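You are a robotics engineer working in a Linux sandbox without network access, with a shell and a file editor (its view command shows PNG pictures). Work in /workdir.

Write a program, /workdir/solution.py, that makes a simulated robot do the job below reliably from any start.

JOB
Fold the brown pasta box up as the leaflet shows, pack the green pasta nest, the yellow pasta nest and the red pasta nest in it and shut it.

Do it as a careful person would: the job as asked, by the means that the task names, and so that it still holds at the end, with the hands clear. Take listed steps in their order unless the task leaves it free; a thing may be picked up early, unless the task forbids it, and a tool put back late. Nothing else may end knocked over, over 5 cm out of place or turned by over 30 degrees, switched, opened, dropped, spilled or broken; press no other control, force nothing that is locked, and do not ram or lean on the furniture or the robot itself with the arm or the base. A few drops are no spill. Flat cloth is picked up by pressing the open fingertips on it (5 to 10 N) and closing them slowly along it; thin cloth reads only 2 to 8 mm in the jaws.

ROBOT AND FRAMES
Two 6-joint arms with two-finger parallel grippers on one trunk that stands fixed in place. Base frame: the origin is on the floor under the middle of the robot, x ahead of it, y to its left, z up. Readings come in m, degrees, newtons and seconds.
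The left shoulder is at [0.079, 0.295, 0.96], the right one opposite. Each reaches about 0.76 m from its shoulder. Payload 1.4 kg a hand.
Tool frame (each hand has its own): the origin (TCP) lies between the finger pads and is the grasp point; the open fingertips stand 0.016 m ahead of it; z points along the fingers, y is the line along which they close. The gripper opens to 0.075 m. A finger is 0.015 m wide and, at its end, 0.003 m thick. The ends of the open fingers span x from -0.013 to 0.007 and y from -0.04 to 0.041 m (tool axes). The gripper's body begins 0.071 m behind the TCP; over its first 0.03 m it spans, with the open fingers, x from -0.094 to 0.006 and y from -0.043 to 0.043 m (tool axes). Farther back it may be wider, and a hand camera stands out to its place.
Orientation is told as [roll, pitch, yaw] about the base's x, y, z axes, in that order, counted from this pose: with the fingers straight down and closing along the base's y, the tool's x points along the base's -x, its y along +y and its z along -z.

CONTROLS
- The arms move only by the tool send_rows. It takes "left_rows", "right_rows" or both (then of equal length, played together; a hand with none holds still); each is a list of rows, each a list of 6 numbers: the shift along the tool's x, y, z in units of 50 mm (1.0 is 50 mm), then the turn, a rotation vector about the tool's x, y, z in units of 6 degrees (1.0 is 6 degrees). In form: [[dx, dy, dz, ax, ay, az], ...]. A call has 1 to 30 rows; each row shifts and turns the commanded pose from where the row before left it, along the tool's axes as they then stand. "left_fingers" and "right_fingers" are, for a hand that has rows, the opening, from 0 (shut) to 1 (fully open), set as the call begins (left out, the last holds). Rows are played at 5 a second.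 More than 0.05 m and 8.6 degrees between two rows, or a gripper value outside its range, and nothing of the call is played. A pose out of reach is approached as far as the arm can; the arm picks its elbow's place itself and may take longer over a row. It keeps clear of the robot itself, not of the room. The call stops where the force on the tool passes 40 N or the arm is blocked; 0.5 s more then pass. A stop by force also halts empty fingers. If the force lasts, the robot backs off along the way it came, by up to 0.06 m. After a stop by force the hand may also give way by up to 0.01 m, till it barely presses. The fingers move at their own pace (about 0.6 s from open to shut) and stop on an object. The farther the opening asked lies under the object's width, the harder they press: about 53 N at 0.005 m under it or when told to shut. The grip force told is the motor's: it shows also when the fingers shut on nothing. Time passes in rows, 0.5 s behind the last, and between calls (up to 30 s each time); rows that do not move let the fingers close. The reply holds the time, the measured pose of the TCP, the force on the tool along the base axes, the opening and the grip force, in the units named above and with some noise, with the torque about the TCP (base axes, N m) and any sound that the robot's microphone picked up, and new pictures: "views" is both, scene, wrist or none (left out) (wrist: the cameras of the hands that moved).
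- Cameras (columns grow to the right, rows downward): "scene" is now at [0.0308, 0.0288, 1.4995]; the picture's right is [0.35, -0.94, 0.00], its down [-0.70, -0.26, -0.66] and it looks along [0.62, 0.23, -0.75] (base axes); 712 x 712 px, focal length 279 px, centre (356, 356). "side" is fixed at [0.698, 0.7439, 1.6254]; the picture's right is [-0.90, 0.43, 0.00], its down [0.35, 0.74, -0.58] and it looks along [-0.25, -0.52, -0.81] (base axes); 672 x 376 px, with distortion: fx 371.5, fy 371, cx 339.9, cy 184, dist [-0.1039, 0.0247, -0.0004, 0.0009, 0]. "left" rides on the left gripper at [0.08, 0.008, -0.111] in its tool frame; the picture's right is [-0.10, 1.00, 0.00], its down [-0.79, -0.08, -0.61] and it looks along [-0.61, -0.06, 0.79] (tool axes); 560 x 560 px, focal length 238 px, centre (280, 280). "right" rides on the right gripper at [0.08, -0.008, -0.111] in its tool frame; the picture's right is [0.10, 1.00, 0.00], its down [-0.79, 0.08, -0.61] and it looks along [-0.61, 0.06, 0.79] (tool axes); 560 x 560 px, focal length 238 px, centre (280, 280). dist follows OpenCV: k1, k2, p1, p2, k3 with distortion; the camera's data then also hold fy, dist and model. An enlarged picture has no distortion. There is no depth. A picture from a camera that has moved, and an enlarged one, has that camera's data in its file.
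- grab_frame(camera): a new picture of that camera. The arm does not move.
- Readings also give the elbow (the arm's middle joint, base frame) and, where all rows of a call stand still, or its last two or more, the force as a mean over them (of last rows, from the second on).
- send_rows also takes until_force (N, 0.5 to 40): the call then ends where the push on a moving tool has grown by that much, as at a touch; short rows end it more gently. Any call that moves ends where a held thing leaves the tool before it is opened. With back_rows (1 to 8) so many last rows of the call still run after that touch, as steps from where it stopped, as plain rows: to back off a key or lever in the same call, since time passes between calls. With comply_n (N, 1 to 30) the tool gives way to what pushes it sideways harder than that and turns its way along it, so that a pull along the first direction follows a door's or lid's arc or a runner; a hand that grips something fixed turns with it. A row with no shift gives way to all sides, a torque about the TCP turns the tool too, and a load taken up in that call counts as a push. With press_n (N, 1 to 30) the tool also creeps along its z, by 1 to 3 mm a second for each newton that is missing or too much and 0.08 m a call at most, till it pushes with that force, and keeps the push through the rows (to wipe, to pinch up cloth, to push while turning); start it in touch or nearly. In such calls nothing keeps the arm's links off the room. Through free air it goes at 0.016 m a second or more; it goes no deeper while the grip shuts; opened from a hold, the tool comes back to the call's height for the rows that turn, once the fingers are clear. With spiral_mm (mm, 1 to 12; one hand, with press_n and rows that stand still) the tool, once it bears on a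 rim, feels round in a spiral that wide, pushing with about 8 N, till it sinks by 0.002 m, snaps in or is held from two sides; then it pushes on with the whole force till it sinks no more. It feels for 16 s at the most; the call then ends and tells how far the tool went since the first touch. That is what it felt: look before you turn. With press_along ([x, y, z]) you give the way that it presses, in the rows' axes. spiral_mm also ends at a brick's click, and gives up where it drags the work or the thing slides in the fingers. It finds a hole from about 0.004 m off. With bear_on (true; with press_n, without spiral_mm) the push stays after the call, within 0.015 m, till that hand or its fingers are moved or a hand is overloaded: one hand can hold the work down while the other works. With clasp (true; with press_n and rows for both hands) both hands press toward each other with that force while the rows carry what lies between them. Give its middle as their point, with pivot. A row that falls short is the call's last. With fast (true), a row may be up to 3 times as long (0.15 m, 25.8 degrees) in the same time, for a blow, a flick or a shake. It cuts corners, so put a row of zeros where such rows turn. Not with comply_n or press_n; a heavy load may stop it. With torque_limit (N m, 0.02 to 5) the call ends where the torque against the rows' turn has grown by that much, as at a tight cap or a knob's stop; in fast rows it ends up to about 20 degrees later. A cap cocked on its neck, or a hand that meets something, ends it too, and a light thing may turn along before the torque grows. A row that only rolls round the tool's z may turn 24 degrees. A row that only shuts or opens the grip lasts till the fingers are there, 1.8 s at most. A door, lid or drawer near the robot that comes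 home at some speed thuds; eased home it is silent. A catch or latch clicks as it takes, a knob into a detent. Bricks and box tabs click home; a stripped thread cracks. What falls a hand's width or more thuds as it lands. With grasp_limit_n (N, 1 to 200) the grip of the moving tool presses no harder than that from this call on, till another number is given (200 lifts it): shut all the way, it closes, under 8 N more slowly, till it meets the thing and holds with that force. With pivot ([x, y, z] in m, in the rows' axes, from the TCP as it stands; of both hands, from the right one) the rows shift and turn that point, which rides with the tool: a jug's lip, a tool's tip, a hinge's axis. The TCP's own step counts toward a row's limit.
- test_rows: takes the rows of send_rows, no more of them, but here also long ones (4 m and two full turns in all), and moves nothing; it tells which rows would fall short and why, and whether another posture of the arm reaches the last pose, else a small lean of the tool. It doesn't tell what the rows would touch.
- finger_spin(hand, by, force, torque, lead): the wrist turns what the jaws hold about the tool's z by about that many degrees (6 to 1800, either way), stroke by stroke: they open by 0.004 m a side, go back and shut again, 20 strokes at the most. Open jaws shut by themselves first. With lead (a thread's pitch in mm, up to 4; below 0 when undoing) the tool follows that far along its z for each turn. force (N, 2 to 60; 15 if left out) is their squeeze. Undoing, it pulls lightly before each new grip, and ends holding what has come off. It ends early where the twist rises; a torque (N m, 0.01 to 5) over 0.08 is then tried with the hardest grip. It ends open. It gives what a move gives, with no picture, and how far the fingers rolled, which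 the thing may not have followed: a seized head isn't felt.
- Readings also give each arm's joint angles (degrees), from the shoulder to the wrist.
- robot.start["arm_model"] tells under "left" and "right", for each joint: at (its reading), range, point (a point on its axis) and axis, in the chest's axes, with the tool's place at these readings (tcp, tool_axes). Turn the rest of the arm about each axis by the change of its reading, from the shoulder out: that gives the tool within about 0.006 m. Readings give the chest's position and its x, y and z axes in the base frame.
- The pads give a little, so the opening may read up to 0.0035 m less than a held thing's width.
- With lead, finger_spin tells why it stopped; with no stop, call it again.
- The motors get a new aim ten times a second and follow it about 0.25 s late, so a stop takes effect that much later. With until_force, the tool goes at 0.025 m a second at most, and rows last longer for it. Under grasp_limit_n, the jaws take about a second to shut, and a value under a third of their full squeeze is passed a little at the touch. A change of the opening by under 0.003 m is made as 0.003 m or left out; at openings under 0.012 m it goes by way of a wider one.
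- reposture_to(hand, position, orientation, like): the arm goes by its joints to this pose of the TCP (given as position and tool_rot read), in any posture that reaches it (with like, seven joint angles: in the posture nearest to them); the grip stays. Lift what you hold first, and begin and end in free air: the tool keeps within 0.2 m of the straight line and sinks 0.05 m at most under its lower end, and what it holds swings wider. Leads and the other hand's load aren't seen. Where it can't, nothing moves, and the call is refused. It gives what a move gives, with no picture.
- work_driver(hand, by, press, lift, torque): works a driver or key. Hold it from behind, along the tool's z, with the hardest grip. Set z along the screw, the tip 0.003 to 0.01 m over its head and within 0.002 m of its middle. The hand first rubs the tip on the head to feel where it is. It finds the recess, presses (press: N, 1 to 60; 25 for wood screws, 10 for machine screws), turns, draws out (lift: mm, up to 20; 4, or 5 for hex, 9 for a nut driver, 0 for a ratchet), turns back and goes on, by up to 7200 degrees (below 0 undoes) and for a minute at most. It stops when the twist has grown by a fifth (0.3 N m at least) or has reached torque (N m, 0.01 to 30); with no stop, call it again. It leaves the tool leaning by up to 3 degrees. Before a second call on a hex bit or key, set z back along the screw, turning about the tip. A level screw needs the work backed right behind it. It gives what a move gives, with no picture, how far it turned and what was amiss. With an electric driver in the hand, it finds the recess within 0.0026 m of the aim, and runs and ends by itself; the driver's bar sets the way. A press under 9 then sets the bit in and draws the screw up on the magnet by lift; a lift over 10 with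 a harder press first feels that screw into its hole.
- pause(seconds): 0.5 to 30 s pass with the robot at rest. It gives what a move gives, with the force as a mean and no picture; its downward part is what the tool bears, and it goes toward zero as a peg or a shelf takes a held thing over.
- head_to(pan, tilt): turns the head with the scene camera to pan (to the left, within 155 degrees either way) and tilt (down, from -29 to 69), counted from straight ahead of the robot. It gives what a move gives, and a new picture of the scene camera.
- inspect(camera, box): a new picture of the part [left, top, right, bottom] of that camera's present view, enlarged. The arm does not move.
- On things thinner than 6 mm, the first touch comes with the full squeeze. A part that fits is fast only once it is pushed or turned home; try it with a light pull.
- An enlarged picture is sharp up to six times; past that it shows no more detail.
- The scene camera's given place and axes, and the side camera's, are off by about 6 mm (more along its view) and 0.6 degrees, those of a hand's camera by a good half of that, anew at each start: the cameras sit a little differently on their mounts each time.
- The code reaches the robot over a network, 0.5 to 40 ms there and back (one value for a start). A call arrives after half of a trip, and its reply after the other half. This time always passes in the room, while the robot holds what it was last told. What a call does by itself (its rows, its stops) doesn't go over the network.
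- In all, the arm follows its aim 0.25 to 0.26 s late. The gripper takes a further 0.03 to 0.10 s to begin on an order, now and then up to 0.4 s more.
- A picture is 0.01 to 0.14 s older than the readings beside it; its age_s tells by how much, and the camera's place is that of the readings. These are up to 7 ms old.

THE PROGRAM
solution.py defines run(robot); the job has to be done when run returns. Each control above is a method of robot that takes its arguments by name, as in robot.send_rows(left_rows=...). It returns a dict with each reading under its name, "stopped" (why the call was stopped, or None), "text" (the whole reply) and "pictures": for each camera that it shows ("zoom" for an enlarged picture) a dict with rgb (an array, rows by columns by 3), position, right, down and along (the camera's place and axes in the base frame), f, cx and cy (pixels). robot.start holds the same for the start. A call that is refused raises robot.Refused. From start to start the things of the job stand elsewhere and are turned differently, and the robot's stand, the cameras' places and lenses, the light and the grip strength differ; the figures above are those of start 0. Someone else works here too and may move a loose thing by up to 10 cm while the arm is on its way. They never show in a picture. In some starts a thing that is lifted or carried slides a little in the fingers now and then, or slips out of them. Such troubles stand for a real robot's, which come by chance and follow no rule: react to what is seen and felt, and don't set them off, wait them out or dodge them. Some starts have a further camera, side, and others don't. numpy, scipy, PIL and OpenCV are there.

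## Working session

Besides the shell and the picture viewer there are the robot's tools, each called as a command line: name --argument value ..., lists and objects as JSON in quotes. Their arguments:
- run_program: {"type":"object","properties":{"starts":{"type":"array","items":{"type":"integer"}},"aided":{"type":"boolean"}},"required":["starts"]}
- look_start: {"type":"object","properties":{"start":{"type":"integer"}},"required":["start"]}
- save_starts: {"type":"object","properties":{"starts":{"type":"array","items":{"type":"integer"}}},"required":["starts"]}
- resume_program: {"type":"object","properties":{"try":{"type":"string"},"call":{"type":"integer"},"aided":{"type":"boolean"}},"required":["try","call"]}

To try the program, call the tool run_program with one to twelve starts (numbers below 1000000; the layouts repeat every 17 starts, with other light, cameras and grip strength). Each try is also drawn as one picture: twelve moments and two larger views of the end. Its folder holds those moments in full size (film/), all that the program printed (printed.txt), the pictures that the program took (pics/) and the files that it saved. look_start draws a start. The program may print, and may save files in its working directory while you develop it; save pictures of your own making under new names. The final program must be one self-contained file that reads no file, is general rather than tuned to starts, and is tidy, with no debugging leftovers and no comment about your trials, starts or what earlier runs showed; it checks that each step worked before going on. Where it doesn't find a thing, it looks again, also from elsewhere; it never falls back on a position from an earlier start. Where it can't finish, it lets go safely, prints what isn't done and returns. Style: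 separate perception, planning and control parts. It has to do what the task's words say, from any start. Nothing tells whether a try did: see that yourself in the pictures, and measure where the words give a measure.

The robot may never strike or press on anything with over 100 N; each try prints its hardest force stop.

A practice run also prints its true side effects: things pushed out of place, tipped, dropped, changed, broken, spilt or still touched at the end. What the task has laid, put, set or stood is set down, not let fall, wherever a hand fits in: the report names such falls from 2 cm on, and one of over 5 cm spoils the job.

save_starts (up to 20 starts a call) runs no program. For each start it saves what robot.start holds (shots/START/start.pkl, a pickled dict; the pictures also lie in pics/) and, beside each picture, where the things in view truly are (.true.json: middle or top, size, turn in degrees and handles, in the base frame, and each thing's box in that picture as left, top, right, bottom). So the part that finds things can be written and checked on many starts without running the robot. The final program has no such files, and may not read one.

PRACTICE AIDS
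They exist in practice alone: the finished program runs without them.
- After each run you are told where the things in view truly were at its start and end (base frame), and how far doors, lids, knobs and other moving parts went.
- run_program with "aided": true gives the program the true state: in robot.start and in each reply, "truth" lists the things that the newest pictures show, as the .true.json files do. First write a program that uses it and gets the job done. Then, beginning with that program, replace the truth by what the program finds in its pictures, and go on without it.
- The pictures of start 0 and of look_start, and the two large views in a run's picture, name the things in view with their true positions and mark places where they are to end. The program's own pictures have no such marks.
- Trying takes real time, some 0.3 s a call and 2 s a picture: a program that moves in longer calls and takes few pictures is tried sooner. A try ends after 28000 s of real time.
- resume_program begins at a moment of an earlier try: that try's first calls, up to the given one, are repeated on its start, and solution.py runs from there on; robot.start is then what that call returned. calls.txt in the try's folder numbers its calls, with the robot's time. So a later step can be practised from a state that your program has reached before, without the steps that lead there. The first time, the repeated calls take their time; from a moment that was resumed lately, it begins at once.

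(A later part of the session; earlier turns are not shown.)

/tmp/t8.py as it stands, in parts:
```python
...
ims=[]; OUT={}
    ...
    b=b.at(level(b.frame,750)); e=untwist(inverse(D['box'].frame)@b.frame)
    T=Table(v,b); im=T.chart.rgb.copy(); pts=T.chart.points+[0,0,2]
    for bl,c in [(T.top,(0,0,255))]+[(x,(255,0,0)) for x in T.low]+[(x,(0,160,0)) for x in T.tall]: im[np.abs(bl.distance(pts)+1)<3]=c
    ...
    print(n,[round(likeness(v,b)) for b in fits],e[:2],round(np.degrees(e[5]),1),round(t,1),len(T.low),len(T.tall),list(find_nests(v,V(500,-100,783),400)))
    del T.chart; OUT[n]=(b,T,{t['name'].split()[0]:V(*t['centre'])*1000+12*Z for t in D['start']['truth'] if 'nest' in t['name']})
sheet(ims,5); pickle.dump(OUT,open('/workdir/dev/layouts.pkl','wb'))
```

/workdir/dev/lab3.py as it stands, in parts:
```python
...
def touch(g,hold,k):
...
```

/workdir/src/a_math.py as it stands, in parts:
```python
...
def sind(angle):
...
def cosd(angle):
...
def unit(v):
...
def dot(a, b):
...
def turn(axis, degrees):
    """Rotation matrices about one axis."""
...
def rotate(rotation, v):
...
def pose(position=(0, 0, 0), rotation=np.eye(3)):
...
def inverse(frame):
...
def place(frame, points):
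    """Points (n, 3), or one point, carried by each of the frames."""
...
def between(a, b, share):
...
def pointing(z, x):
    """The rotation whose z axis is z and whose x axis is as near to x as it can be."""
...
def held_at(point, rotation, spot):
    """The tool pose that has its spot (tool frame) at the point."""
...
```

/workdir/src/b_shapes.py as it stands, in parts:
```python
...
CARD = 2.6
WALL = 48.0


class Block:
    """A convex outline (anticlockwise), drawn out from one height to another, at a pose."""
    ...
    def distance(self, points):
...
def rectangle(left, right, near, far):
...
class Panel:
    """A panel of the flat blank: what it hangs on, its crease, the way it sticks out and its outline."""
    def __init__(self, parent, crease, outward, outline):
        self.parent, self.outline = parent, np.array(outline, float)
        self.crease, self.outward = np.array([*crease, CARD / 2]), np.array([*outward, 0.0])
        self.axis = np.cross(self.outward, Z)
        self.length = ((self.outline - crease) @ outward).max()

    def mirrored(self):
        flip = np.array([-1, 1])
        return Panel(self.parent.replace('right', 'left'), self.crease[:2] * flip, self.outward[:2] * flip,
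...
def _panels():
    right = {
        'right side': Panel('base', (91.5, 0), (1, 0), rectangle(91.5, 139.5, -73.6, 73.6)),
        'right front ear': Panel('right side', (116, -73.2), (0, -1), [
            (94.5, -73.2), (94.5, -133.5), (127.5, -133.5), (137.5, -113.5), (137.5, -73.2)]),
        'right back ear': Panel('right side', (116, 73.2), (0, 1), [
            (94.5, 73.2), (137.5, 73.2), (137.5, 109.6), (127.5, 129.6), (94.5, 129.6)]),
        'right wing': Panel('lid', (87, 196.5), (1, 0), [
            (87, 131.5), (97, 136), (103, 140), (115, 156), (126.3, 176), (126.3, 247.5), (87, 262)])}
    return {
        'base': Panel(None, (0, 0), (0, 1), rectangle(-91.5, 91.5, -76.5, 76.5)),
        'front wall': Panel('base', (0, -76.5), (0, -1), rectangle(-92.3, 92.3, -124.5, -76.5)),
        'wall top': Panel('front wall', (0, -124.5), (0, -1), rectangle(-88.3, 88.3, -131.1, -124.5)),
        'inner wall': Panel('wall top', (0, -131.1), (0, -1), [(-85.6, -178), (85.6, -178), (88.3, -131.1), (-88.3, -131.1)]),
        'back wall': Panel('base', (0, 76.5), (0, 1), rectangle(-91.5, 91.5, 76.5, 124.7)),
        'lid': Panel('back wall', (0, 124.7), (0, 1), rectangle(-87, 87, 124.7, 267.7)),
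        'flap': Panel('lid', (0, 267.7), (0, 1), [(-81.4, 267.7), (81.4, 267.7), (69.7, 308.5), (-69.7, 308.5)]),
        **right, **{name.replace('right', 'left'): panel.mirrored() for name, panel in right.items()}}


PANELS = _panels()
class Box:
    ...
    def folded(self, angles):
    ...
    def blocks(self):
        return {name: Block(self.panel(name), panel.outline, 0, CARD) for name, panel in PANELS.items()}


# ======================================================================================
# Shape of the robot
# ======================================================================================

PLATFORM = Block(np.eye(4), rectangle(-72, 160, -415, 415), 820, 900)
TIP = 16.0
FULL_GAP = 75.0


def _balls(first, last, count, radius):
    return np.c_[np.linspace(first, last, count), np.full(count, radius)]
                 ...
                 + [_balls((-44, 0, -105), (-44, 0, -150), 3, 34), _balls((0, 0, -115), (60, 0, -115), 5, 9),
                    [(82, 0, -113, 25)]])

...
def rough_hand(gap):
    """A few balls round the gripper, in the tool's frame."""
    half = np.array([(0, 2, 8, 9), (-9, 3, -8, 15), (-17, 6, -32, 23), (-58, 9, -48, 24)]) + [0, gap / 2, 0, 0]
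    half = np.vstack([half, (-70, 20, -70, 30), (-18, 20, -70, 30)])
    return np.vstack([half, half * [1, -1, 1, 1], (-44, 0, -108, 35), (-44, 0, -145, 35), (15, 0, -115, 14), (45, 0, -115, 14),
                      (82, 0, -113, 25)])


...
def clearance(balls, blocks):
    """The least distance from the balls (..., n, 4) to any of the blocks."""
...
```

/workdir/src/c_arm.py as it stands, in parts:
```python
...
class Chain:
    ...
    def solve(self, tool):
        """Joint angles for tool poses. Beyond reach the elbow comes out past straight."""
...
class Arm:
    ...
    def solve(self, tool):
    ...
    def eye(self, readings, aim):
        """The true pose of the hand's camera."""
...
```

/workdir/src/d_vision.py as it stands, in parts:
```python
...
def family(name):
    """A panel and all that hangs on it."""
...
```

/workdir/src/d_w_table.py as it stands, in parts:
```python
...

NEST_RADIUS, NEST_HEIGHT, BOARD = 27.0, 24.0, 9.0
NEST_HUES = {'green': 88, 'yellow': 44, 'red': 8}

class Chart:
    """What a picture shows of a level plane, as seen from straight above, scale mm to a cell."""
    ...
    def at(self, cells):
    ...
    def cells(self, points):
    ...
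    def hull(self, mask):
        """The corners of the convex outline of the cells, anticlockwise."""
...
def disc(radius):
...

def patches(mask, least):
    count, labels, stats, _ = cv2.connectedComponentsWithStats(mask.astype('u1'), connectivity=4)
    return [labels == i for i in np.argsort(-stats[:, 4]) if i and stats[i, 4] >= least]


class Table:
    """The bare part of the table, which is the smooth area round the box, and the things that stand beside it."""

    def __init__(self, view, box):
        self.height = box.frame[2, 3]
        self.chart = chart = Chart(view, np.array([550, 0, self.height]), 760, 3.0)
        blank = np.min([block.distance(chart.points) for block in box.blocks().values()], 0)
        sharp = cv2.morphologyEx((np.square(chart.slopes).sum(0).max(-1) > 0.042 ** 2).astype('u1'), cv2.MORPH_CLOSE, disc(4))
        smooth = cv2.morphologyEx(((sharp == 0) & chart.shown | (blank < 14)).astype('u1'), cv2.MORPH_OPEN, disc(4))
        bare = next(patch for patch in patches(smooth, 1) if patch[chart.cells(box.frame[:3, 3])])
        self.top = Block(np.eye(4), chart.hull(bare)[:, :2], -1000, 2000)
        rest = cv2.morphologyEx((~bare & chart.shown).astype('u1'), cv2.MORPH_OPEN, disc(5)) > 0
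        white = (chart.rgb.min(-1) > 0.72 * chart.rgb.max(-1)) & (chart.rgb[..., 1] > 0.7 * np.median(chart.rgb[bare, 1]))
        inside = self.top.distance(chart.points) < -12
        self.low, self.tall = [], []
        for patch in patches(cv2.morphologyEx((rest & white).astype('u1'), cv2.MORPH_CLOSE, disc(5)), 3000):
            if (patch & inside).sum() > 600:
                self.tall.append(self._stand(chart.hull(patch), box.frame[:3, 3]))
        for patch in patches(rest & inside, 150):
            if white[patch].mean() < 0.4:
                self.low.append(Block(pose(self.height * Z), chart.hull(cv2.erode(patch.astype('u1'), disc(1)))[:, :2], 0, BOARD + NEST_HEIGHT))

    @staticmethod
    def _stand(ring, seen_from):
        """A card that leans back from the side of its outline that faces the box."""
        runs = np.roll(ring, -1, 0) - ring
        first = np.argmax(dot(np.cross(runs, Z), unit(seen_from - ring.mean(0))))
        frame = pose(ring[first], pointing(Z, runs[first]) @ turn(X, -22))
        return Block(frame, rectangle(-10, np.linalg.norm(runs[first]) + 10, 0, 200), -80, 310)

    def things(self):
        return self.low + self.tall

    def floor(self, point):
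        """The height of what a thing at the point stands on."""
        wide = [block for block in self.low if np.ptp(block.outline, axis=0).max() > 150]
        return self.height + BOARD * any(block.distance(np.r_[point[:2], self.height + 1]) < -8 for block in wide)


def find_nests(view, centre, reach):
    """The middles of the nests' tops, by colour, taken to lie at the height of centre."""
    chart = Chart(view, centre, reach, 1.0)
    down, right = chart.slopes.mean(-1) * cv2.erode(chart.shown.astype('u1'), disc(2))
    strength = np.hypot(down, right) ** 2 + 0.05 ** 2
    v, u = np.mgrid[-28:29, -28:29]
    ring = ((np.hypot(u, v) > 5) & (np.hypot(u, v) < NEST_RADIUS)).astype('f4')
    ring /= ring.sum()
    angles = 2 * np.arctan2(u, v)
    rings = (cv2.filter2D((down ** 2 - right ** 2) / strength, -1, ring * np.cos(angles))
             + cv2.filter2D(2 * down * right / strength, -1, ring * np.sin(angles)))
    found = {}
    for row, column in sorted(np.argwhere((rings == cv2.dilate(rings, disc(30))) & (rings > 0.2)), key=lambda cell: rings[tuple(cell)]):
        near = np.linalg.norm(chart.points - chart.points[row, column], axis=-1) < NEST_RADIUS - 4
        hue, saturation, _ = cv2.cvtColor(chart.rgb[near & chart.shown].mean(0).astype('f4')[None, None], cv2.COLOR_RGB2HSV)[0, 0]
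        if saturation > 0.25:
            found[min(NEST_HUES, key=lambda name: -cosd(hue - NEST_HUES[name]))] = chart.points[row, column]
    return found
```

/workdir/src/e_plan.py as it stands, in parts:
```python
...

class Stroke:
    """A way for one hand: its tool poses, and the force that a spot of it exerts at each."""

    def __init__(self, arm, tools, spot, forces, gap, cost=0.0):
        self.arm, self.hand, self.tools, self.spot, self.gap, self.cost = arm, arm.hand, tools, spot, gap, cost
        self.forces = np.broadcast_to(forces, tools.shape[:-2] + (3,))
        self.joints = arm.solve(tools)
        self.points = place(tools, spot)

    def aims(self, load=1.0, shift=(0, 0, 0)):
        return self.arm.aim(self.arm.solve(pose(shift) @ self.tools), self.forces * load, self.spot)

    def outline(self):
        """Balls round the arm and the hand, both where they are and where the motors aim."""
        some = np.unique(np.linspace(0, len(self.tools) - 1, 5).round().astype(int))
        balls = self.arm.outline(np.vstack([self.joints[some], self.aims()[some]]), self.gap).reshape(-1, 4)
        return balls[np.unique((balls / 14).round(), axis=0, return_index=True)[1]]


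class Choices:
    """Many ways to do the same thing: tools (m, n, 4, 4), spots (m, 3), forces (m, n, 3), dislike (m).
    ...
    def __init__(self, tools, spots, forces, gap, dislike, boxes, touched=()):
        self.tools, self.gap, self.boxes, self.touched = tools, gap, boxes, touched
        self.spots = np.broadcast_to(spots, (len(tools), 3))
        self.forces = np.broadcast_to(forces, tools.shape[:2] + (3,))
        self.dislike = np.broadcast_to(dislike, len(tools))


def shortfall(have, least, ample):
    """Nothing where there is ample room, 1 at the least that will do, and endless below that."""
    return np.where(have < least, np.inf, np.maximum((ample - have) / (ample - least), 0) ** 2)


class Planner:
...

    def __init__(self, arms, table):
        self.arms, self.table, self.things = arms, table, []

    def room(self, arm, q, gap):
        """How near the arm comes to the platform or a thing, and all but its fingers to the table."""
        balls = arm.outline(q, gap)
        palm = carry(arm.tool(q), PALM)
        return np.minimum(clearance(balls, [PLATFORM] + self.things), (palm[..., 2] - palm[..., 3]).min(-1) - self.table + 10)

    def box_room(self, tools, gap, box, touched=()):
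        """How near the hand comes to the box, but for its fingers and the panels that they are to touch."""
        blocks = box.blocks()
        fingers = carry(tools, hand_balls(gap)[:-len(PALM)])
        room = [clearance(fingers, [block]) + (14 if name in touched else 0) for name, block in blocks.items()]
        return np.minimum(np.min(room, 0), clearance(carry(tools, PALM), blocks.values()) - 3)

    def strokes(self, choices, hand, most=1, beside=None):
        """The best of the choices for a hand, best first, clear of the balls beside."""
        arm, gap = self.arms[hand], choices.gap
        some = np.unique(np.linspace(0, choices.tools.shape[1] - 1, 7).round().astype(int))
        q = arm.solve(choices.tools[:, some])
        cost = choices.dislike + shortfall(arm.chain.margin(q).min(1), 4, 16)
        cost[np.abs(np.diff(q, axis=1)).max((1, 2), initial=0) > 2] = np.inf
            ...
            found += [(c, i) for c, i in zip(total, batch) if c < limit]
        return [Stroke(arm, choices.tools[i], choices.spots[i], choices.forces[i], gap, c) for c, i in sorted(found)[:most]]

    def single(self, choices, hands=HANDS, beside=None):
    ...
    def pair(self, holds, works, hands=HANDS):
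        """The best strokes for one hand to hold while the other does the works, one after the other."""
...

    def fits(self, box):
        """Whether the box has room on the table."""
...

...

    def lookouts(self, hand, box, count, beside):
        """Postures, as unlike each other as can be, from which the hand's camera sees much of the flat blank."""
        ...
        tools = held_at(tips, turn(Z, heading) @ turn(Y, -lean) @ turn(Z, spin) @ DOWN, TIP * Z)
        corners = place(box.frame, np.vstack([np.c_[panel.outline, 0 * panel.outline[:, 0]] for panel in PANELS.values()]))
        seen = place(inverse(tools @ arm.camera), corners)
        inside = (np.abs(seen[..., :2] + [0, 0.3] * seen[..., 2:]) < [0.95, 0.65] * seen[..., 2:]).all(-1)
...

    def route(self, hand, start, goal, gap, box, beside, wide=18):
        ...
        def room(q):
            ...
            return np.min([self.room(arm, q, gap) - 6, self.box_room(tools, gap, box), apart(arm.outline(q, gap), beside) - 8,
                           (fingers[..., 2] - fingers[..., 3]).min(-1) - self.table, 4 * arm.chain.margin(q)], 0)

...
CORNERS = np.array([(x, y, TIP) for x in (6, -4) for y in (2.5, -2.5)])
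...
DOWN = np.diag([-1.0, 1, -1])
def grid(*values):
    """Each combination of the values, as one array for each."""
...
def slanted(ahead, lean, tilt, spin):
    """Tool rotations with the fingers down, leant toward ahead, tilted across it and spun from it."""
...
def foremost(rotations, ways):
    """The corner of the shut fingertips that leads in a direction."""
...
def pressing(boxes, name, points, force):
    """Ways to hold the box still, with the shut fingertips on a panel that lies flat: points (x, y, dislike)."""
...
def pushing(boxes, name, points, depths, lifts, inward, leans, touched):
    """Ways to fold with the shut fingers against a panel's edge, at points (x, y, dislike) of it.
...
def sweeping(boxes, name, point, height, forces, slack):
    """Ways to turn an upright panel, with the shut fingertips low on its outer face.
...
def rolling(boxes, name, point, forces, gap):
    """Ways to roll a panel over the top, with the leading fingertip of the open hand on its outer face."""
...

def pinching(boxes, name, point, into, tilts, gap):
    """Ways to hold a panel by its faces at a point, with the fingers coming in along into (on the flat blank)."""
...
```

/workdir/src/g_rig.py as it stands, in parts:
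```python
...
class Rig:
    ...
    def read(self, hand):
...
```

View /tmp/g.png

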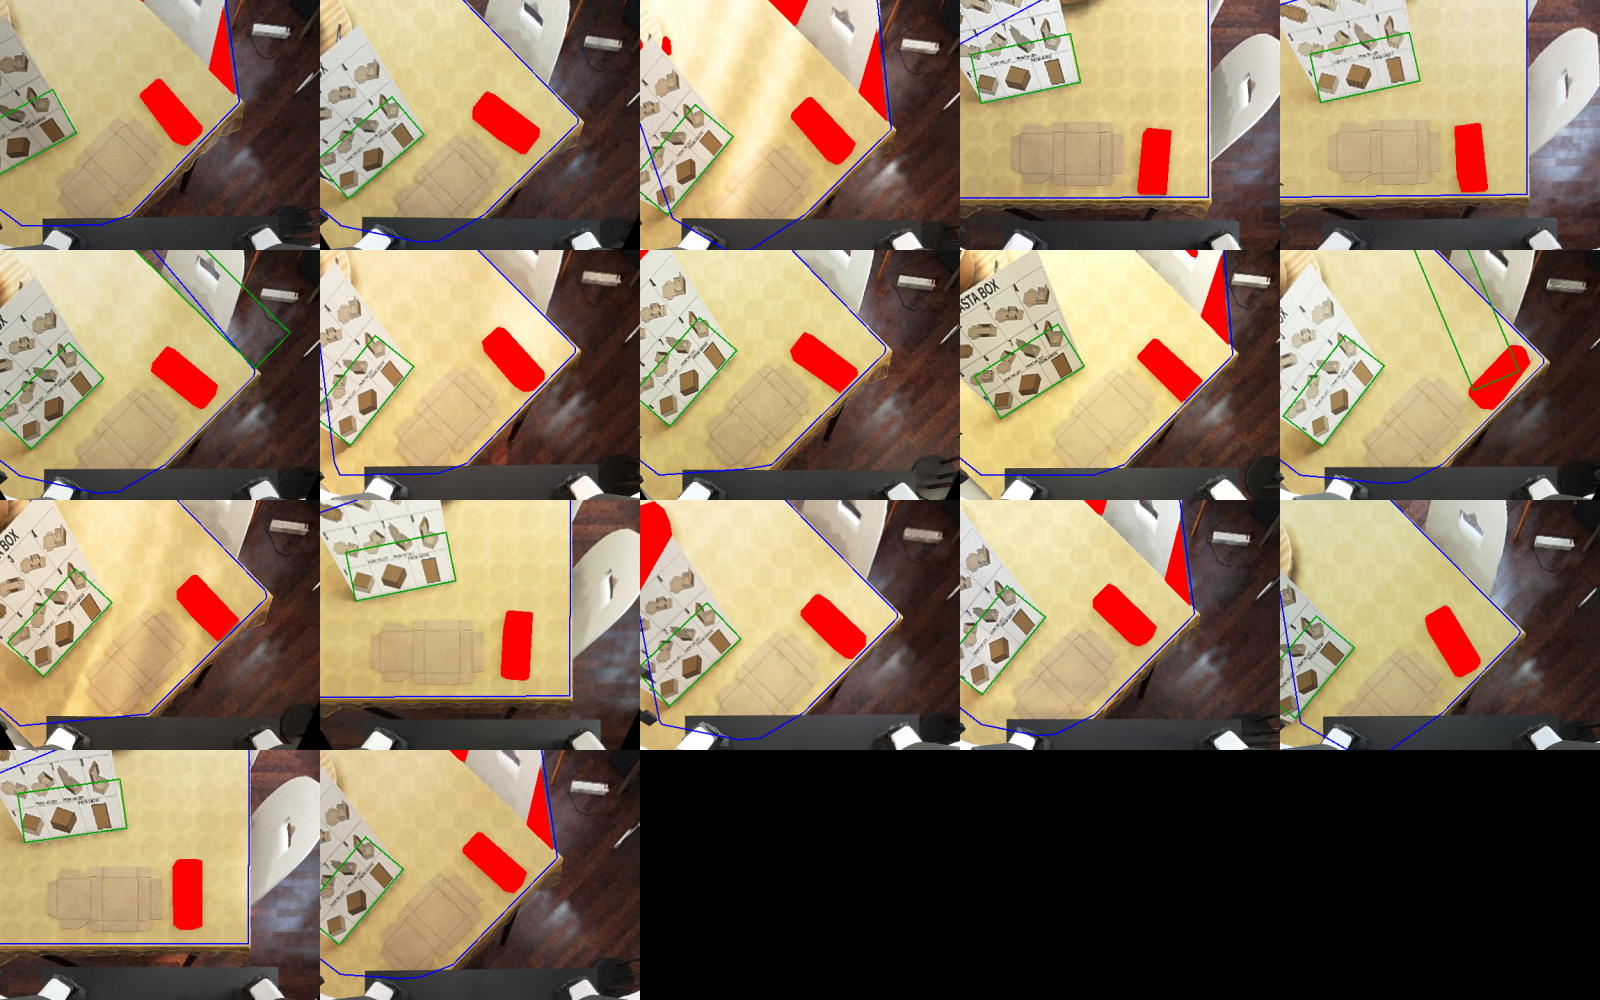

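```bash
cd /workdir; python3 - <<'E'
s=open('src/d_w_table.py').read()
a=s.index('class Table:'); b=s.index('def find_nests')
s=s[:a]+'''class Table:
    """The bare part of the table, which is the smooth area round the blank, and what stands beside it."""

    def __init__(self, view, box):
        self.height = box.frame[2, 3]
        chart = Chart(view, np.array([550, 0, self.height]), 760, 3.0)
        blank = np.min([block.distance(chart.points) for block in box.blocks().values()], 0)
        sharp = np.square(chart.slopes).sum(0).max(-1) > 0.042 ** 2
        cloth = np.median(chart.rgb[(blank > 10) & (blank < 40) & chart.shown], 0)
        pallor = chart.rgb.min(-1) / (chart.rgb.max(-1) + 1.0)
        white = (pallor > 0.6 * cloth.min() / cloth.max() + 0.4) & (chart.rgb[..., 1] > 0.7 * cloth[1])
        smooth = ~closed(sharp, 4) & chart.shown & ~(white & (chart.rgb.max(-1) < 240))
        bare = next(patch for patch in patches(opened(smooth | (blank < 14), 4), 1) if patch[chart.cells(box.frame[:3, 3])])
        self.top = Block(np.eye(4), chart.hull(bare)[:, :2], -1000, 2000)
        rest = opened(~bare & chart.shown, 5)
        printed = max(patches(opened(closed(rest & white, 4), 8), 1500), default=rest & False,
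                      key=lambda patch: (patch & sharp & opened(white, 1)).sum())
        self.tall = [self._stand(chart.hull(printed), box.frame[:3, 3])] if printed.any() else []
        self.low = [Block(pose(self.height * Z), chart.hull(patch)[:, :2], 0, BOARD)
                    for patch in patches(rest & (self.top.distance(chart.points) < -10), 150) if printed[patch].mean() < 0.2]

    @staticmethod
    def _stand(ring, seen_from):
        """A card that leans back from the side of its outline that faces the box."""
        runs = np.roll(ring, -1, 0) - ring
        first = np.argmax(dot(np.cross(runs, Z), unit(seen_from - ring.mean(0))))
        frame = pose(ring[first], pointing(Z, runs[first]) @ turn(X, -22))
        return Block(frame, rectangle(-10, np.linalg.norm(runs[first]) + 10, 0, 200), -80, 310)

    def floor(self, point):
        """The height of what a nest at the point stands on."""
        boards = [block for block in self.low if np.ptp(block.outline, axis=0).max() > 150]
        return self.height + BOARD * any(block.distance(np.r_[point[:2], self.height]) < 0.1 for block in boards)


'''+s[b:]
s=s.replace('''def patches(''','''def opened(mask, radius):
    return cv2.morphologyEx(mask.astype('u1'), cv2.MORPH_OPEN, disc(radius)) > 0


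def closed(mask, radius):
    return cv2.morphologyEx(mask.astype('u1'), cv2.MORPH_CLOSE, disc(radius)) > 0


def patches(''',1)
s=s.replace("NEST_RADIUS, NEST_HEIGHT, BOARD = 27.0, 24.0, 9.0\n","")
open('src/d_w_table.py','w').write(s)

s=open('src/b_shapes.py').read()
s=s.replace("WALL = 48.0\n","WALL = 48.0\nNEST_RADIUS, NEST_HEIGHT, BOARD = 27.0, 24.0, 9.0\n")
s=s.replace("Panel('lid', (87, 196.5), (1, 0)","Panel('lid', (87, 211), (1, 0)")
s=s.replace('''        self.length = ((self.outline - crease) @ outward).max()
''','''        self.length = ((self.outline - crease) @ outward).max()
        self.rim = np.vstack([np.linspace((*a, 0), (*b, 0), int(np.linalg.norm(b - a) / 40) + 1, endpoint=False)
                              for a, b in zip(self.outline, np.roll(self.outline, -1, 0))])
''')
s=s.replace('''for name, panel in PANELS.items()}


# ====''','''for name, panel in PANELS.items()}

    def rim(self, names=PANELS):
        """Points along the edges of the panels."""
        return np.vstack([place(self.panel(name), PANELS[name].rim) for name in names])


def nest_block(foot):
    angles = np.arange(0, 360, 45)
    return Block(pose(foot), (NEST_RADIUS + 2) * np.c_[cosd(angles), sind(angles)], 0, NEST_HEIGHT)


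# ====''')
s=s.replace("[(82, 0, -113, 25)]])","[(82, 0, -113, 16)]])").replace("(82, 0, -113, 25)])","(82, 0, -113, 22)])")
open('src/b_shapes.py','w').write(s)

s=open('src/e_plan.py').read()
a=s.index('class Stroke:'); b=s.index('    def aims(')
s=s[:a]+'''class Stroke:
    """One of the choices for one arm: its tool poses, and the force that a spot of the hand exerts at each."""

    def __init__(self, arm, choices, index, cost):
        self.arm, self.hand, self.cost = arm, arm.hand, cost
        self.tools, self.spot, self.forces = choices.tools[index], choices.spots[index], choices.forces[index]
        self.gap, self.boxes, self.manner, self.after = choices.gap, choices.boxes, choices.manner, choices.after
        self.joints, self.points = arm.solve(self.tools), place(self.tools, self.spot)

'''+s[b:]
s=s.replace('''        self.dislike = np.broadcast_to(dislike, len(tools))
''','''        self.dislike = np.broadcast_to(dislike, len(tools))
        self.manner, self.after = 'hold', {}

    def meant(self, manner, after=()):
        """Notes in what manner the stroke is to be made, and the angles that it should leave behind."""
        self.manner, self.after = manner, dict(after)
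        return self
''')
s=s.replace('''    def __init__(self, arms, table):
        self.arms, self.table, self.things = arms, table, []
''','''    def __init__(self, arms, table, nests=()):
        self.arms, self.table = arms, table
        self.low = table.low + [nest_block(foot) for foot in nests]
''')
s=s.replace("clearance(balls, [PLATFORM] + self.things), (palm[..., 2] - palm[..., 3]).min(-1) - self.table + 10)","clearance(balls, [PLATFORM] + self.table.tall), (palm[..., 2] - palm[..., 3]).min(-1) - self.table.height + 10)")
s=s.replace('''the platform or a thing, and''','''the platform or a tall thing, and''')
s=s.replace('''        """How near the hand comes to the box, but for its fingers and the panels that they are to touch."""
        blocks = box.blocks()
''','''        """How near the hand comes to the box and low things, but for its fingers and the panels that they are to touch."""
        reach = tools[..., :3, 3].reshape(-1, 3)
        blocks = {name: block for name, block in [*box.blocks().items(), *enumerate(self.low)]
                  if name == 'base' or block.distance(reach).min() < 200}
''')
s=s.replace("Stroke(arm, choices.tools[i], choices.spots[i], choices.forces[i], gap, c)","Stroke(arm, choices, i, c)")
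s=s.replace(".min(-1) - self.table, 4 *",".min(-1) - self.table.height, 4 *")
a=s.index('    def fits('); b=s.index('    def lookouts(')
s=s[:a]+'''    def plan(self, box, ways):
        """The best strokes for the ways: a hold and some works for the other hand, or one work alone."""
        holds, *works = ways(box)
        if holds is not None:
            return self.pair(holds, works)
        stroke = self.single(works[0])
        return stroke and [stroke]

    def fits(self, box, start):
        """Whether the box has room on the table, and on its way there from the start."""
        things = [block for block in self.low + self.table.tall + [PLATFORM] if block.distance(start.frame[:3, 3] + 9 * Z) > 50]

        def room(frame):
            moved = box.at(frame)
            rim = moved.rim()
            lying = rim[rim[:, 2] < self.table.height + 12]
            return min(-self.table.top.distance(lying).max() + 5, -self.table.top.distance(moved.rim(['base'])).max() - 25,
                       *(block.distance(rim).min() for block in things))

        least = min(room(start.frame), 12) - 1
        return room(box.frame) > 12 and all(room(between(start.frame, box.frame, share)) > least for share in (0.25, 0.5, 0.75))

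    def placing(self, box, ways, good=2.5):
        """Where the box should stand for the ways: the box there, the stroke that moves it (if any) and the plan."""
        plan = self.plan(box, ways)
        best, found = (sum(stroke.cost for stroke in plan), (box, None, plan)) if plan else (np.inf, None)
        ahead, aside, turned = grid(range(-240, 241, 40), range(-240, 241, 40), range(-45, 46, 15))
        efforts = 0.7 + np.hypot(ahead, aside) / 250 + np.abs(turned) / 70
        for i in np.argsort(efforts):
            if efforts[i] + good >= best:
                break
            moved = box.at(pose((ahead[i], aside[i], 0)) @ box.frame @ pose(rotation=turn(Z, turned[i])))
            plan = self.fits(moved, box) and self.plan(moved, ways)
            if plan and efforts[i] + sum(stroke.cost for stroke in plan) < best:
                move = min(filter(None, map(self.single, moving_ways(box, moved))), key=lambda s: s.cost, default=None)
                if move:
                    best, found = efforts[i] + sum(stroke.cost for stroke in plan), (moved, move, plan)
        return found

'''+s[b:]
s=s.replace('''        corners = place(box.frame, np.vstack([np.c_[panel.outline, 0 * panel.outline[:, 0]] for panel in PANELS.values()]))
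        seen = place(inverse(tools @ arm.camera), corners)''','''        seen = place(inverse(tools @ arm.camera), box.rim())''')
a=s.index('def pinching(')
s=s[:a]+'''def pinching(boxes, name, thickness):
    """Ways to hold a standing wall by its faces, from above."""
    panel = PANELS[name]
    along, tilt, flip = grid((-30, 0, 30), range(-45, 46, 9), (1, -1))
    fingers = rotate(turn(Z, tilt), -panel.outward)
    points = panel.crease + 38 * panel.outward + along[:, None] * panel.axis + (thickness - CARD) / 2 * Z
    grips = pose(points, pointing(fingers, flip[:, None] * np.cross(fingers, Z)))
    tools = np.array([box.panel(name) for box in boxes]) @ grips[:, None]
    return Choices(tools, np.zeros(3), np.zeros(3), 32, (tilt / 50) ** 2 + np.abs(along) / 150, boxes, family(name))


def tracing(boxes, path, leans, forces, way, touched, alongs=(0,), extras=None, spins=(-90, -70, 70, 90)):
    """Ways for a fingertip to follow a path (y, z) in the box's frame, with the fingers leant toward way * y."""
    frame, extras = boxes[0].frame, extras or {0: 0}
    ahead = frame[:3, 1] * way
    along, extra, tilt, spin = grid(alongs, list(extras), range(-36, 37, 12), spins)
    rotations = slanted(ahead, extra[:, None] + np.array(leans, float), tilt[:, None], spin[:, None])
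    spots = foremost(rotations[:, len(path) // 2], ahead - 0.3 * Z)
    tips = place(frame, np.insert(np.array(path, float), 0, 0, 1)) + along[:, None, None] * frame[:3, 0]
    tools = held_at(tips, rotations, spots[:, None])
    tools[..., 2, 3] += np.maximum(0, frame[2, 3] + 2 - place(tools, CORNERS)[..., 2].min(-1))
    dislike = np.abs(along) / 100 + np.array([extras[value] for value in extra]) + (tilt / 50) ** 2 + 0.3 * cosd(spin)
    return Choices(tools, spots, np.insert(np.array(forces, float), 0, 0, 1) @ frame[:3, :3].T, 0, dislike, boxes, touched)


def carrying(box, start, ends, lift, short):
    """Ways to bring a nest, level, from its foot at start to one of the ends (x, y, z, dislike).

    It is lifted to a height on the way, and may be gripped short of its middle.
    """
    index, lean, heading, veer = grid(range(len(ends)), (0, 12, 24, 33, 41, 47, 52, 56), range(-105, 106, 10), range(-60, 61, 30))
    ends, shares = np.array(ends, float)[index.astype(int)], np.array([0, 0, 1 / 4, 2 / 4, 3 / 4, 1, 1])
    feet = start + shares[:, None] * (ends[:, None, :3] - start)
    feet[:, 1:-1, 2] = lift
    yawed = turn(Z, heading[:, None] + veer[:, None] * shares)
    grips = feet + rotate(yawed, (-short, 0, 13 + short / 2))
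    spot = np.array([0, 0, 9 + 0.7 * short])
    tools = held_at(grips, yawed @ turn(Y, -lean)[:, None] @ DOWN, spot)
    return Choices(tools, spot, np.zeros(3), 68, ends[:, 3] + (lean / 50) ** 2 + np.abs(veer) / 200, [box] * len(shares), ['base'])
'''
open('src/e_plan.py','w').write(s)
E
cat > src/f_steps.py <<'E'


# ======================================================================================
# Planning: the steps of the leaflet
# ======================================================================================
# Each function gives the ways to hold the box, then the ways to make each stroke that is still needed.
# A flat panel is first nudged up by friction on its edge. Then its crease is broken, and at last set by folding it
# far past its place, for it keeps only a little over half of its fold.

FRONT = ['front wall', 'wall top', 'inner wall']
LID = ['back wall', 'lid', 'flap']
KEPT = 0.58
NUDGE_LEANS = {-14: 0, -7: 0.3, 0: 0.8}
BREAK_LEANS = {0: 0.4, 8: 0.1, 16: 0}
SET_LEANS = {0: 0.1, 8: 0, 16: 0}
NEST_PLACES = [(-46, -18), (46, -18), (0, 37)]


def bent(box, names, rows):
    return [box.folded(dict(zip(names, row))) for row in np.reshape(rows, (len(rows), -1))]


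def edge_points(name, spread):
    panel = PANELS[name]
    edge = panel.crease + panel.outward * panel.length
    return [(*(edge + panel.axis * along)[:2], abs(along) / 120) for along in (-spread, 0, spread)]


def stiff_crease_strokes(box, name, top, depth):
    """The strokes that fold a side or a wing to top."""
    now, lever, points, touched = box.angles[name], PANELS[name].length - 1, edge_points(name, 22), family(name)
    strokes = []
    if now < 6:
        angles = np.array([0, 0, 4, 8, 13, 18, 24, 30])
        lifts = np.r_[-6, (40 + 9 * angles[1:]) / lever]
        strokes.append(pushing(bent(box, [name], angles), name, points, 0, lifts, 17, NUDGE_LEANS, touched).meant('nudge', {name: 11}))
    if now < 33:
        angles = np.r_[max(now, 9), np.linspace(max(now, 9), 76, 7)]
        lifts = np.interp(angles - angles[0], [0, 19, 53, 67], [0, 390, 390, 280]) / lever
        inward = np.r_[0, np.interp(angles[1:], [10, 50, 76], [9.5, 6.5, 4])]
        strokes.append(pushing(bent(box, [name], angles), name, points, 5.5, lifts, inward, BREAK_LEANS, touched).meant('push', {name: 42}))
    angles = np.linspace(max(now, 42) - 7, top, 8)
    lifts = np.interp(angles - angles[0], [15, 55, 105], [0, 130, 200]) / (lever - depth)
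    last = pushing(bent(box, [name], angles), name, points, depth, lifts, 0, SET_LEANS, touched)
    return strokes + [last.meant('set', {name: max(now, KEPT * top - 2)})]


def side_ways(box, name, top):
    way = PANELS[name].outward[0]
    spots = [(-way * x, y, abs(x - 10) / 150) for x in (-10, 20, 50) for y in (-45, 0, 45)]
    return pressing(bent(box, [name], [0, top]), 'base', spots, -24 * Z), *stiff_crease_strokes(box, name, top, 15)


def ear_ways(box, name, top):
    now, panel = box.angles[name], PANELS[name]
    way, end = np.sign(panel.crease[:2])
    upright, point = box.folded({panel.parent: 88}), (way * 100, end * 115)
    spots = [(x, y, 0) for x in (-45, 0, 45) for y in (-40, 0, 40)] + [(x, -end * y, 0.1) for x in (-45, 0, 45) for y in (110, 160)]
    strokes = []
    if now < 33:
        angles = np.linspace(0, 80, 7)
        forces = np.interp(angles, [0, 25, 60, 80], [0, 3, 3, 1])
        strokes.append(sweeping(bent(upright, [name], angles), name, point, 16, forces, 4).meant('push', {name: 40}))
    angles = np.linspace(max(now, 45) - 5, top, 9)
    forces = np.interp(angles - angles[0], [0, 35, 115], [0, 1, 2.5])
    strokes.append(sweeping(bent(upright, [name], angles), name, point, 19, forces, 10).meant('set', {name: KEPT * top}))
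    return pressing(bent(box, [name], [0, top]), 'base', spots, -12 * Z), *strokes


def front_ways(box):
    now, points, strokes = [box.angles[name] for name in FRONT], edge_points('inner wall', 15), []
    if now[0] + now[1] / 2 < 8:
        shapes = [(0, 0, 0), (0, 0, 0), (2, 2, 1), (4, 3, 2), (8, 6, 3), (14, 11, 6), (22, 17, 9), (31, 23, 11), (41, 28, 12)]
        nudge = pushing(bent(box, FRONT, shapes), 'inner wall', points, 0, [-6, 1, 1.3, 1.6, 2.2, 3, 4, 5, 5.5],
                        [13, 13, 13, 13, 12, 10, 8, 5, 2], NUDGE_LEANS, FRONT)
        now = [15, 10, 0]
        strokes.append(nudge.meant('nudge', zip(FRONT, now)))
    shapes = [now] + [(wall, max(now[1], min(25, now[1] + (wall - now[0]) / 2)), max(now[2], 5)) for wall in np.linspace(now[0], 92, 7)]
    push = pushing(bent(box, FRONT, shapes), 'inner wall', points, 10, [0, 0, 1.5, 2.5, 2.5, 2.5, 2, 2], 0, {16: 0.1, 24: 0}, FRONT)
    spots = [(x, y, abs(x) / 150) for x in (-30, 0, 30) for y in (30, 50)]
    return pressing(bent(box, FRONT[:1], [0, 90]), 'base', spots, -24 * Z), *strokes, push.meant('push', zip(FRONT, (50, 15, 2)))


def roll_ways(box):
    wall, top, inner = (box.angles[name] for name in FRONT)
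    shapes = [(wall, top, inner), (max(wall, 72), max(top, 25), inner), (86, max(top, 42), max(inner, 5)), (90, max(top, 56), max(inner, 6)),
              (89, 70, 10), (89, 86, 14), (88, 82, 28), (89, 80, 42), (90, 80, 56)]
    forces = -np.array([0, 0, 1, 2, 3, 4, 6, 6, 4])[:, None] * Z
    roll = rolling(bent(box, FRONT, shapes), 'inner wall', -170, forces, 62)
    spots = [(x, y, abs(x) / 150) for x in (-30, 0, 30) for y in (50, 100, 140)]
    return pressing(bent(box, FRONT, [(50, 0, 0), (90, 90, 0)]), 'base', spots, -14 * Z), roll.meant('roll', zip(FRONT, (90, 80, 100)))


def click_ways(box):
    press = pressing([box], 'base', [(0, -73, 0)], -25 * Z)
    press.tools[..., 2, 3] += WALL + 2
    press.touched = FRONT
    return None, press.meant('click', zip(FRONT, (90, 90, 90)))


def lid_hold(box, name, top, spots, force):
    """Ways to lay the lid flat and hold it there."""
    boxes = bent(box, LID[:2], np.outer([1, 0.5, 0], [box.angles[each] for each in LID[:2]]))
    return pressing(boxes + [boxes[-1].folded({name: top})], 'lid', spots, -force * Z)


def wing_ways(box, name, top):
    way = PANELS[name].outward[0]
    spots = [(-way * x, y, abs(x - 10) / 150) for x in (-10, 20, 50) for y in (160, 195, 230)]
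    return lid_hold(box, name, top, spots, 24), *stiff_crease_strokes(box.folded({'back wall': 0, 'lid': 0}), name, top, 10)


def flap_ways(box, top):
    """The flap is nudged if it is flat, and else folded to top."""
    flat, now, points = box.folded({'back wall': 0, 'lid': 0}), box.angles['flap'], edge_points('flap', 35)
    if now < 11:
        stroke = pushing(bent(flat, ['flap'], [0, 0, 4, 8, 15, 24, 33, 42]), 'flap', points, 0, [-6, 1, 1.3, 1.7, 2.6, 3.7, 4.7, 5.3],
                         [14, 14, 14, 14, 14, 13, 12, 10], NUDGE_LEANS, ['flap']).meant('nudge', {'flap': 20})
    else:
        stroke = pushing(bent(flat, ['flap'], np.r_[now, np.linspace(now, top, 7)]), 'flap', points, 7, [0, 0, 2, 4, 4.5, 4, 3, 3],
                         [0, 4, 4, 3, 2, 0, 0, 0], BREAK_LEANS, ['flap']).meant('push', {'flap': 52})
    spots = [(x, y, abs(x) / 150 + (205 - y) / 200) for x in (-35, 0, 35) for y in (160, 180, 205)]
    return lid_hold(box, 'flap', 100, spots, 20), stroke


def back_ways(box, lay):
    """The back wall is raised, with the lid, by a finger under the flap's edge; with lay it is then laid back."""
    wall, lid, flap = (box.angles[name] for name in LID)
    if flap < 35:
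        rows = [(5, 3, 2, 33), (11, 8, 4, 37), (19, 15, 6, 40), (28, 24, 8, 41), (38, 32, 8, 41), (50, 32, 8, 40), (62, 30, 8, 38),
                (75, 28, 8, 35), (88, 26, 8, 32)]
    else:
        rows = [(12, 4, 5, 36), (24, 6, 5, 41), (36, 8, 5, 41), (48, 10, 5, 41), (59, 12, 5, 40), (70, 14, 5, 38), (80, 17, 5, 35),
                (90, 22, 5, 32)]
    rows = np.array([(wall, lid, 0, 30)] + [row for row in rows if row[0] + row[1] > wall + lid + 5]) + [0, 0, flap, 0]
    boxes, path, forces = bent(box, LID, rows[:, :3]), [], []
    for shape, lean in zip(boxes, rows[:, 3]):
        frame, fingers = inverse(box.frame) @ shape.panel('flap'), np.array([0, -sind(lean), -cosd(lean)])
        path.append((place(frame, (0, 308.5, 0)) + 9 * (fingers if fingers @ frame[:3, 2] < 0 else -frame[:3, 1]))[1:])
        forces.append(0.6 * unit([-path[-1][1], path[-1][0] - 76.5]))
    lift = tracing(boxes, path, rows[:, 3], forces, -1, family('back wall'), (-30, 0, 30))
    strokes = [lift.meant('push' if lay else 'set', zip(LID, (36 if lay else 43, 6)))]
    if lay:
        spots = [(x, y, abs(x) / 100 + (y - 170) / 200) for x in (-30, 0, 30) for y in (170, 190, 220)]
        press = pressing(bent(box, LID[:2], np.outer(np.linspace(1, 0, 5), (40, 6))), 'lid', spots, -4 * Z)
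        strokes.append(press.meant('lay', zip(LID, (3, 3))))
    spots = [(x, y, abs(x) / 150) for x in (-60, -30, 0, 30, 60) for y in (-40, -25)]
    return pressing([box, box.folded({'back wall': 88, 'lid': 27})], 'base', spots, -16 * Z), *strokes


def packing_ways(box, foot, places):
    ends = [(*place(box.frame, (*spot, CARD)), 0) for spot in places]
    return None, carrying(box, foot, ends, box.frame[2, 3] + WALL + 16, 0).meant('carry')


def shutting_ways(box):
    """One open hand lays the lid over. The other backs the front wall, and then tucks the flap in behind it."""
    wall, lid, flap = (box.angles[name] for name in LID)
    # back wall, lid, how far up the lid the leading fingertip lies, its force and the fingers' lean
    rows = np.array([(wall - 4, lid - 3, 100, 0, 50), (56, 8, 90, 1, 46), (70, 10, 80, 1.5, 42), (82, 13, 72, 2, 40), (90, 20, 68, 3, 38),
                     (90, 34, 66, 4, 37), (90, 48, 65, 5, 36), (90, 64, 63, 4.5, 35), (90, 69, 62, 6, 35), (90, 74, 61, 11, 35),
                     (90, 80, 60, 16, 34), (90, 86, 60, 16, 31), (90, 90, 60, 12, 28)])
    rows[1:, :2] = np.maximum(rows[1:, :2], rows[0, :2])
    boxes = [shape.folded({'flap': max(flap, 100 * (shape.angles['lid'] > 65))}) for shape in bent(box, LID[:2], rows[:, :2])]
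    frames = inverse(box.frame) @ np.array([shape.panel('lid') for shape in boxes])
    path = place(frames, PANELS['lid'].crease * Y) + frames[:, :3, 1] * rows[:, 2:3]
    push = tracing(boxes, path[:, 1:], rows[:, 4], frames[:, 1:3, 2] * rows[:, 3:4], -1, family('back wall'), spins=(-90, 90))
    leading = np.sign(push.tools[:, 0, :3, 1] @ -box.frame[:3, 1])[:, None] * FULL_GAP / 2 * Y
    push.tools, push.spots, push.gap = push.tools @ pose(-leading)[:, None], push.spots + leading, FULL_GAP
    back = tracing(bent(box, LID[:2], [(90, 30), (90, 50), (90, 64)]), [(-79, 35)] * 3, [0] * 3, [(1.5, 0)] * 3, 1, FRONT,
                   extras={8: 0.2, 16: 0.1, 24: 0, 32: 0, 40: 0.1}, spins=range(-135, 136, 45))
    rows = np.array([(62, flap - 2, 0), (62, max(flap, 66), 1), (62, max(flap, 80), 2), (62, 95, 3.5), (63, 108, 4.5), (67, 108, 4.5),
                     (69, 107, 4.5), (69, 107, 4.5)])
    boxes = bent(box.folded({'back wall': 90}), LID[1:], rows[:, :2])
    path = [place(inverse(box.frame) @ shape.panel('flap'), (0, 308.5, 0))[1:] - [0, 7] for shape in boxes]
    tuck = tracing(boxes, path, [0] * 8, rows[:, 2:] * [1, 0], 1, FRONT + LID, extras={0: 0, 5: 0.05, 10: 0.4},
                   spins=(-100, -90, -80, 80, 90, 100))
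    return push.meant('shut', zip(LID, (90, 90, 90))), back, tuck


def moving_ways(box, moved):
    """Ways to bring the box to another place: by a standing wall, or else with a finger on the blank."""
    boxes = [box.at(between(box.frame, moved.frame, share)) for share in np.linspace(0, 1, 5)]
    ways = [pinching(boxes, name, CARD).meant('lug') for name in ('left side', 'right side') if box.angles[name] > 60]
    if box.angles['inner wall'] > 75:
        ways.append(pinching(boxes, 'front wall', 9.2).meant('lug'))
    if not ways and np.allclose(box.frame[:3, :3], moved.frame[:3, :3]):
        spots = [(x, y, np.hypot(x, y - 50) / 100) for x in (-30, 0, 30) for y in (20, 50, 80)]
        ways.append(pressing(boxes, 'base', spots, -6 * Z + 3.5 * unit(moved.frame[:3, 3] - box.frame[:3, 3])).meant('slide'))
    return ways
E
cat > /tmp/load.py <<'E'
import pickle,time,os,glob,sys
os.chdir('/tmp')
for f in sorted(glob.glob('/workdir/src/[a-y]_*.py'))+['/workdir/dev/lab2.py']: exec(compile(open(f).read(),f,'exec'))
import json
def V(*a): return np.array(a,float)
START=pickle.load(open('/workdir/shots/9/start.pkl','rb'))
E
sed -i 's/im=T.chart.rgb.copy(); pts=T.chart.points+\[0,0,2\]/ch=Chart(v,V(550,0,750),760,3.0); im=ch.rgb.copy(); pts=ch.points+[0,0,2]/; s/del T.chart; //; s/    print(n,\[.*/    print(n,len(T.low),len(T.tall),end=" | ")/' /tmp/t8.py; python3 /tmp/t8.py
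```

```text
0 2 1 | 1 3 1 | 2 1 1 | 3 1 1 | 4 3 1 | 5 1 1 | 6 1 1 | 7 1 1 | 8 1 1 | 9 1 1 | 10 1 1 | 11 1 1 | 12 1 1 | 13 1 1 | 14 4 1 | 15 2 1 | 16 3 1 | 
```

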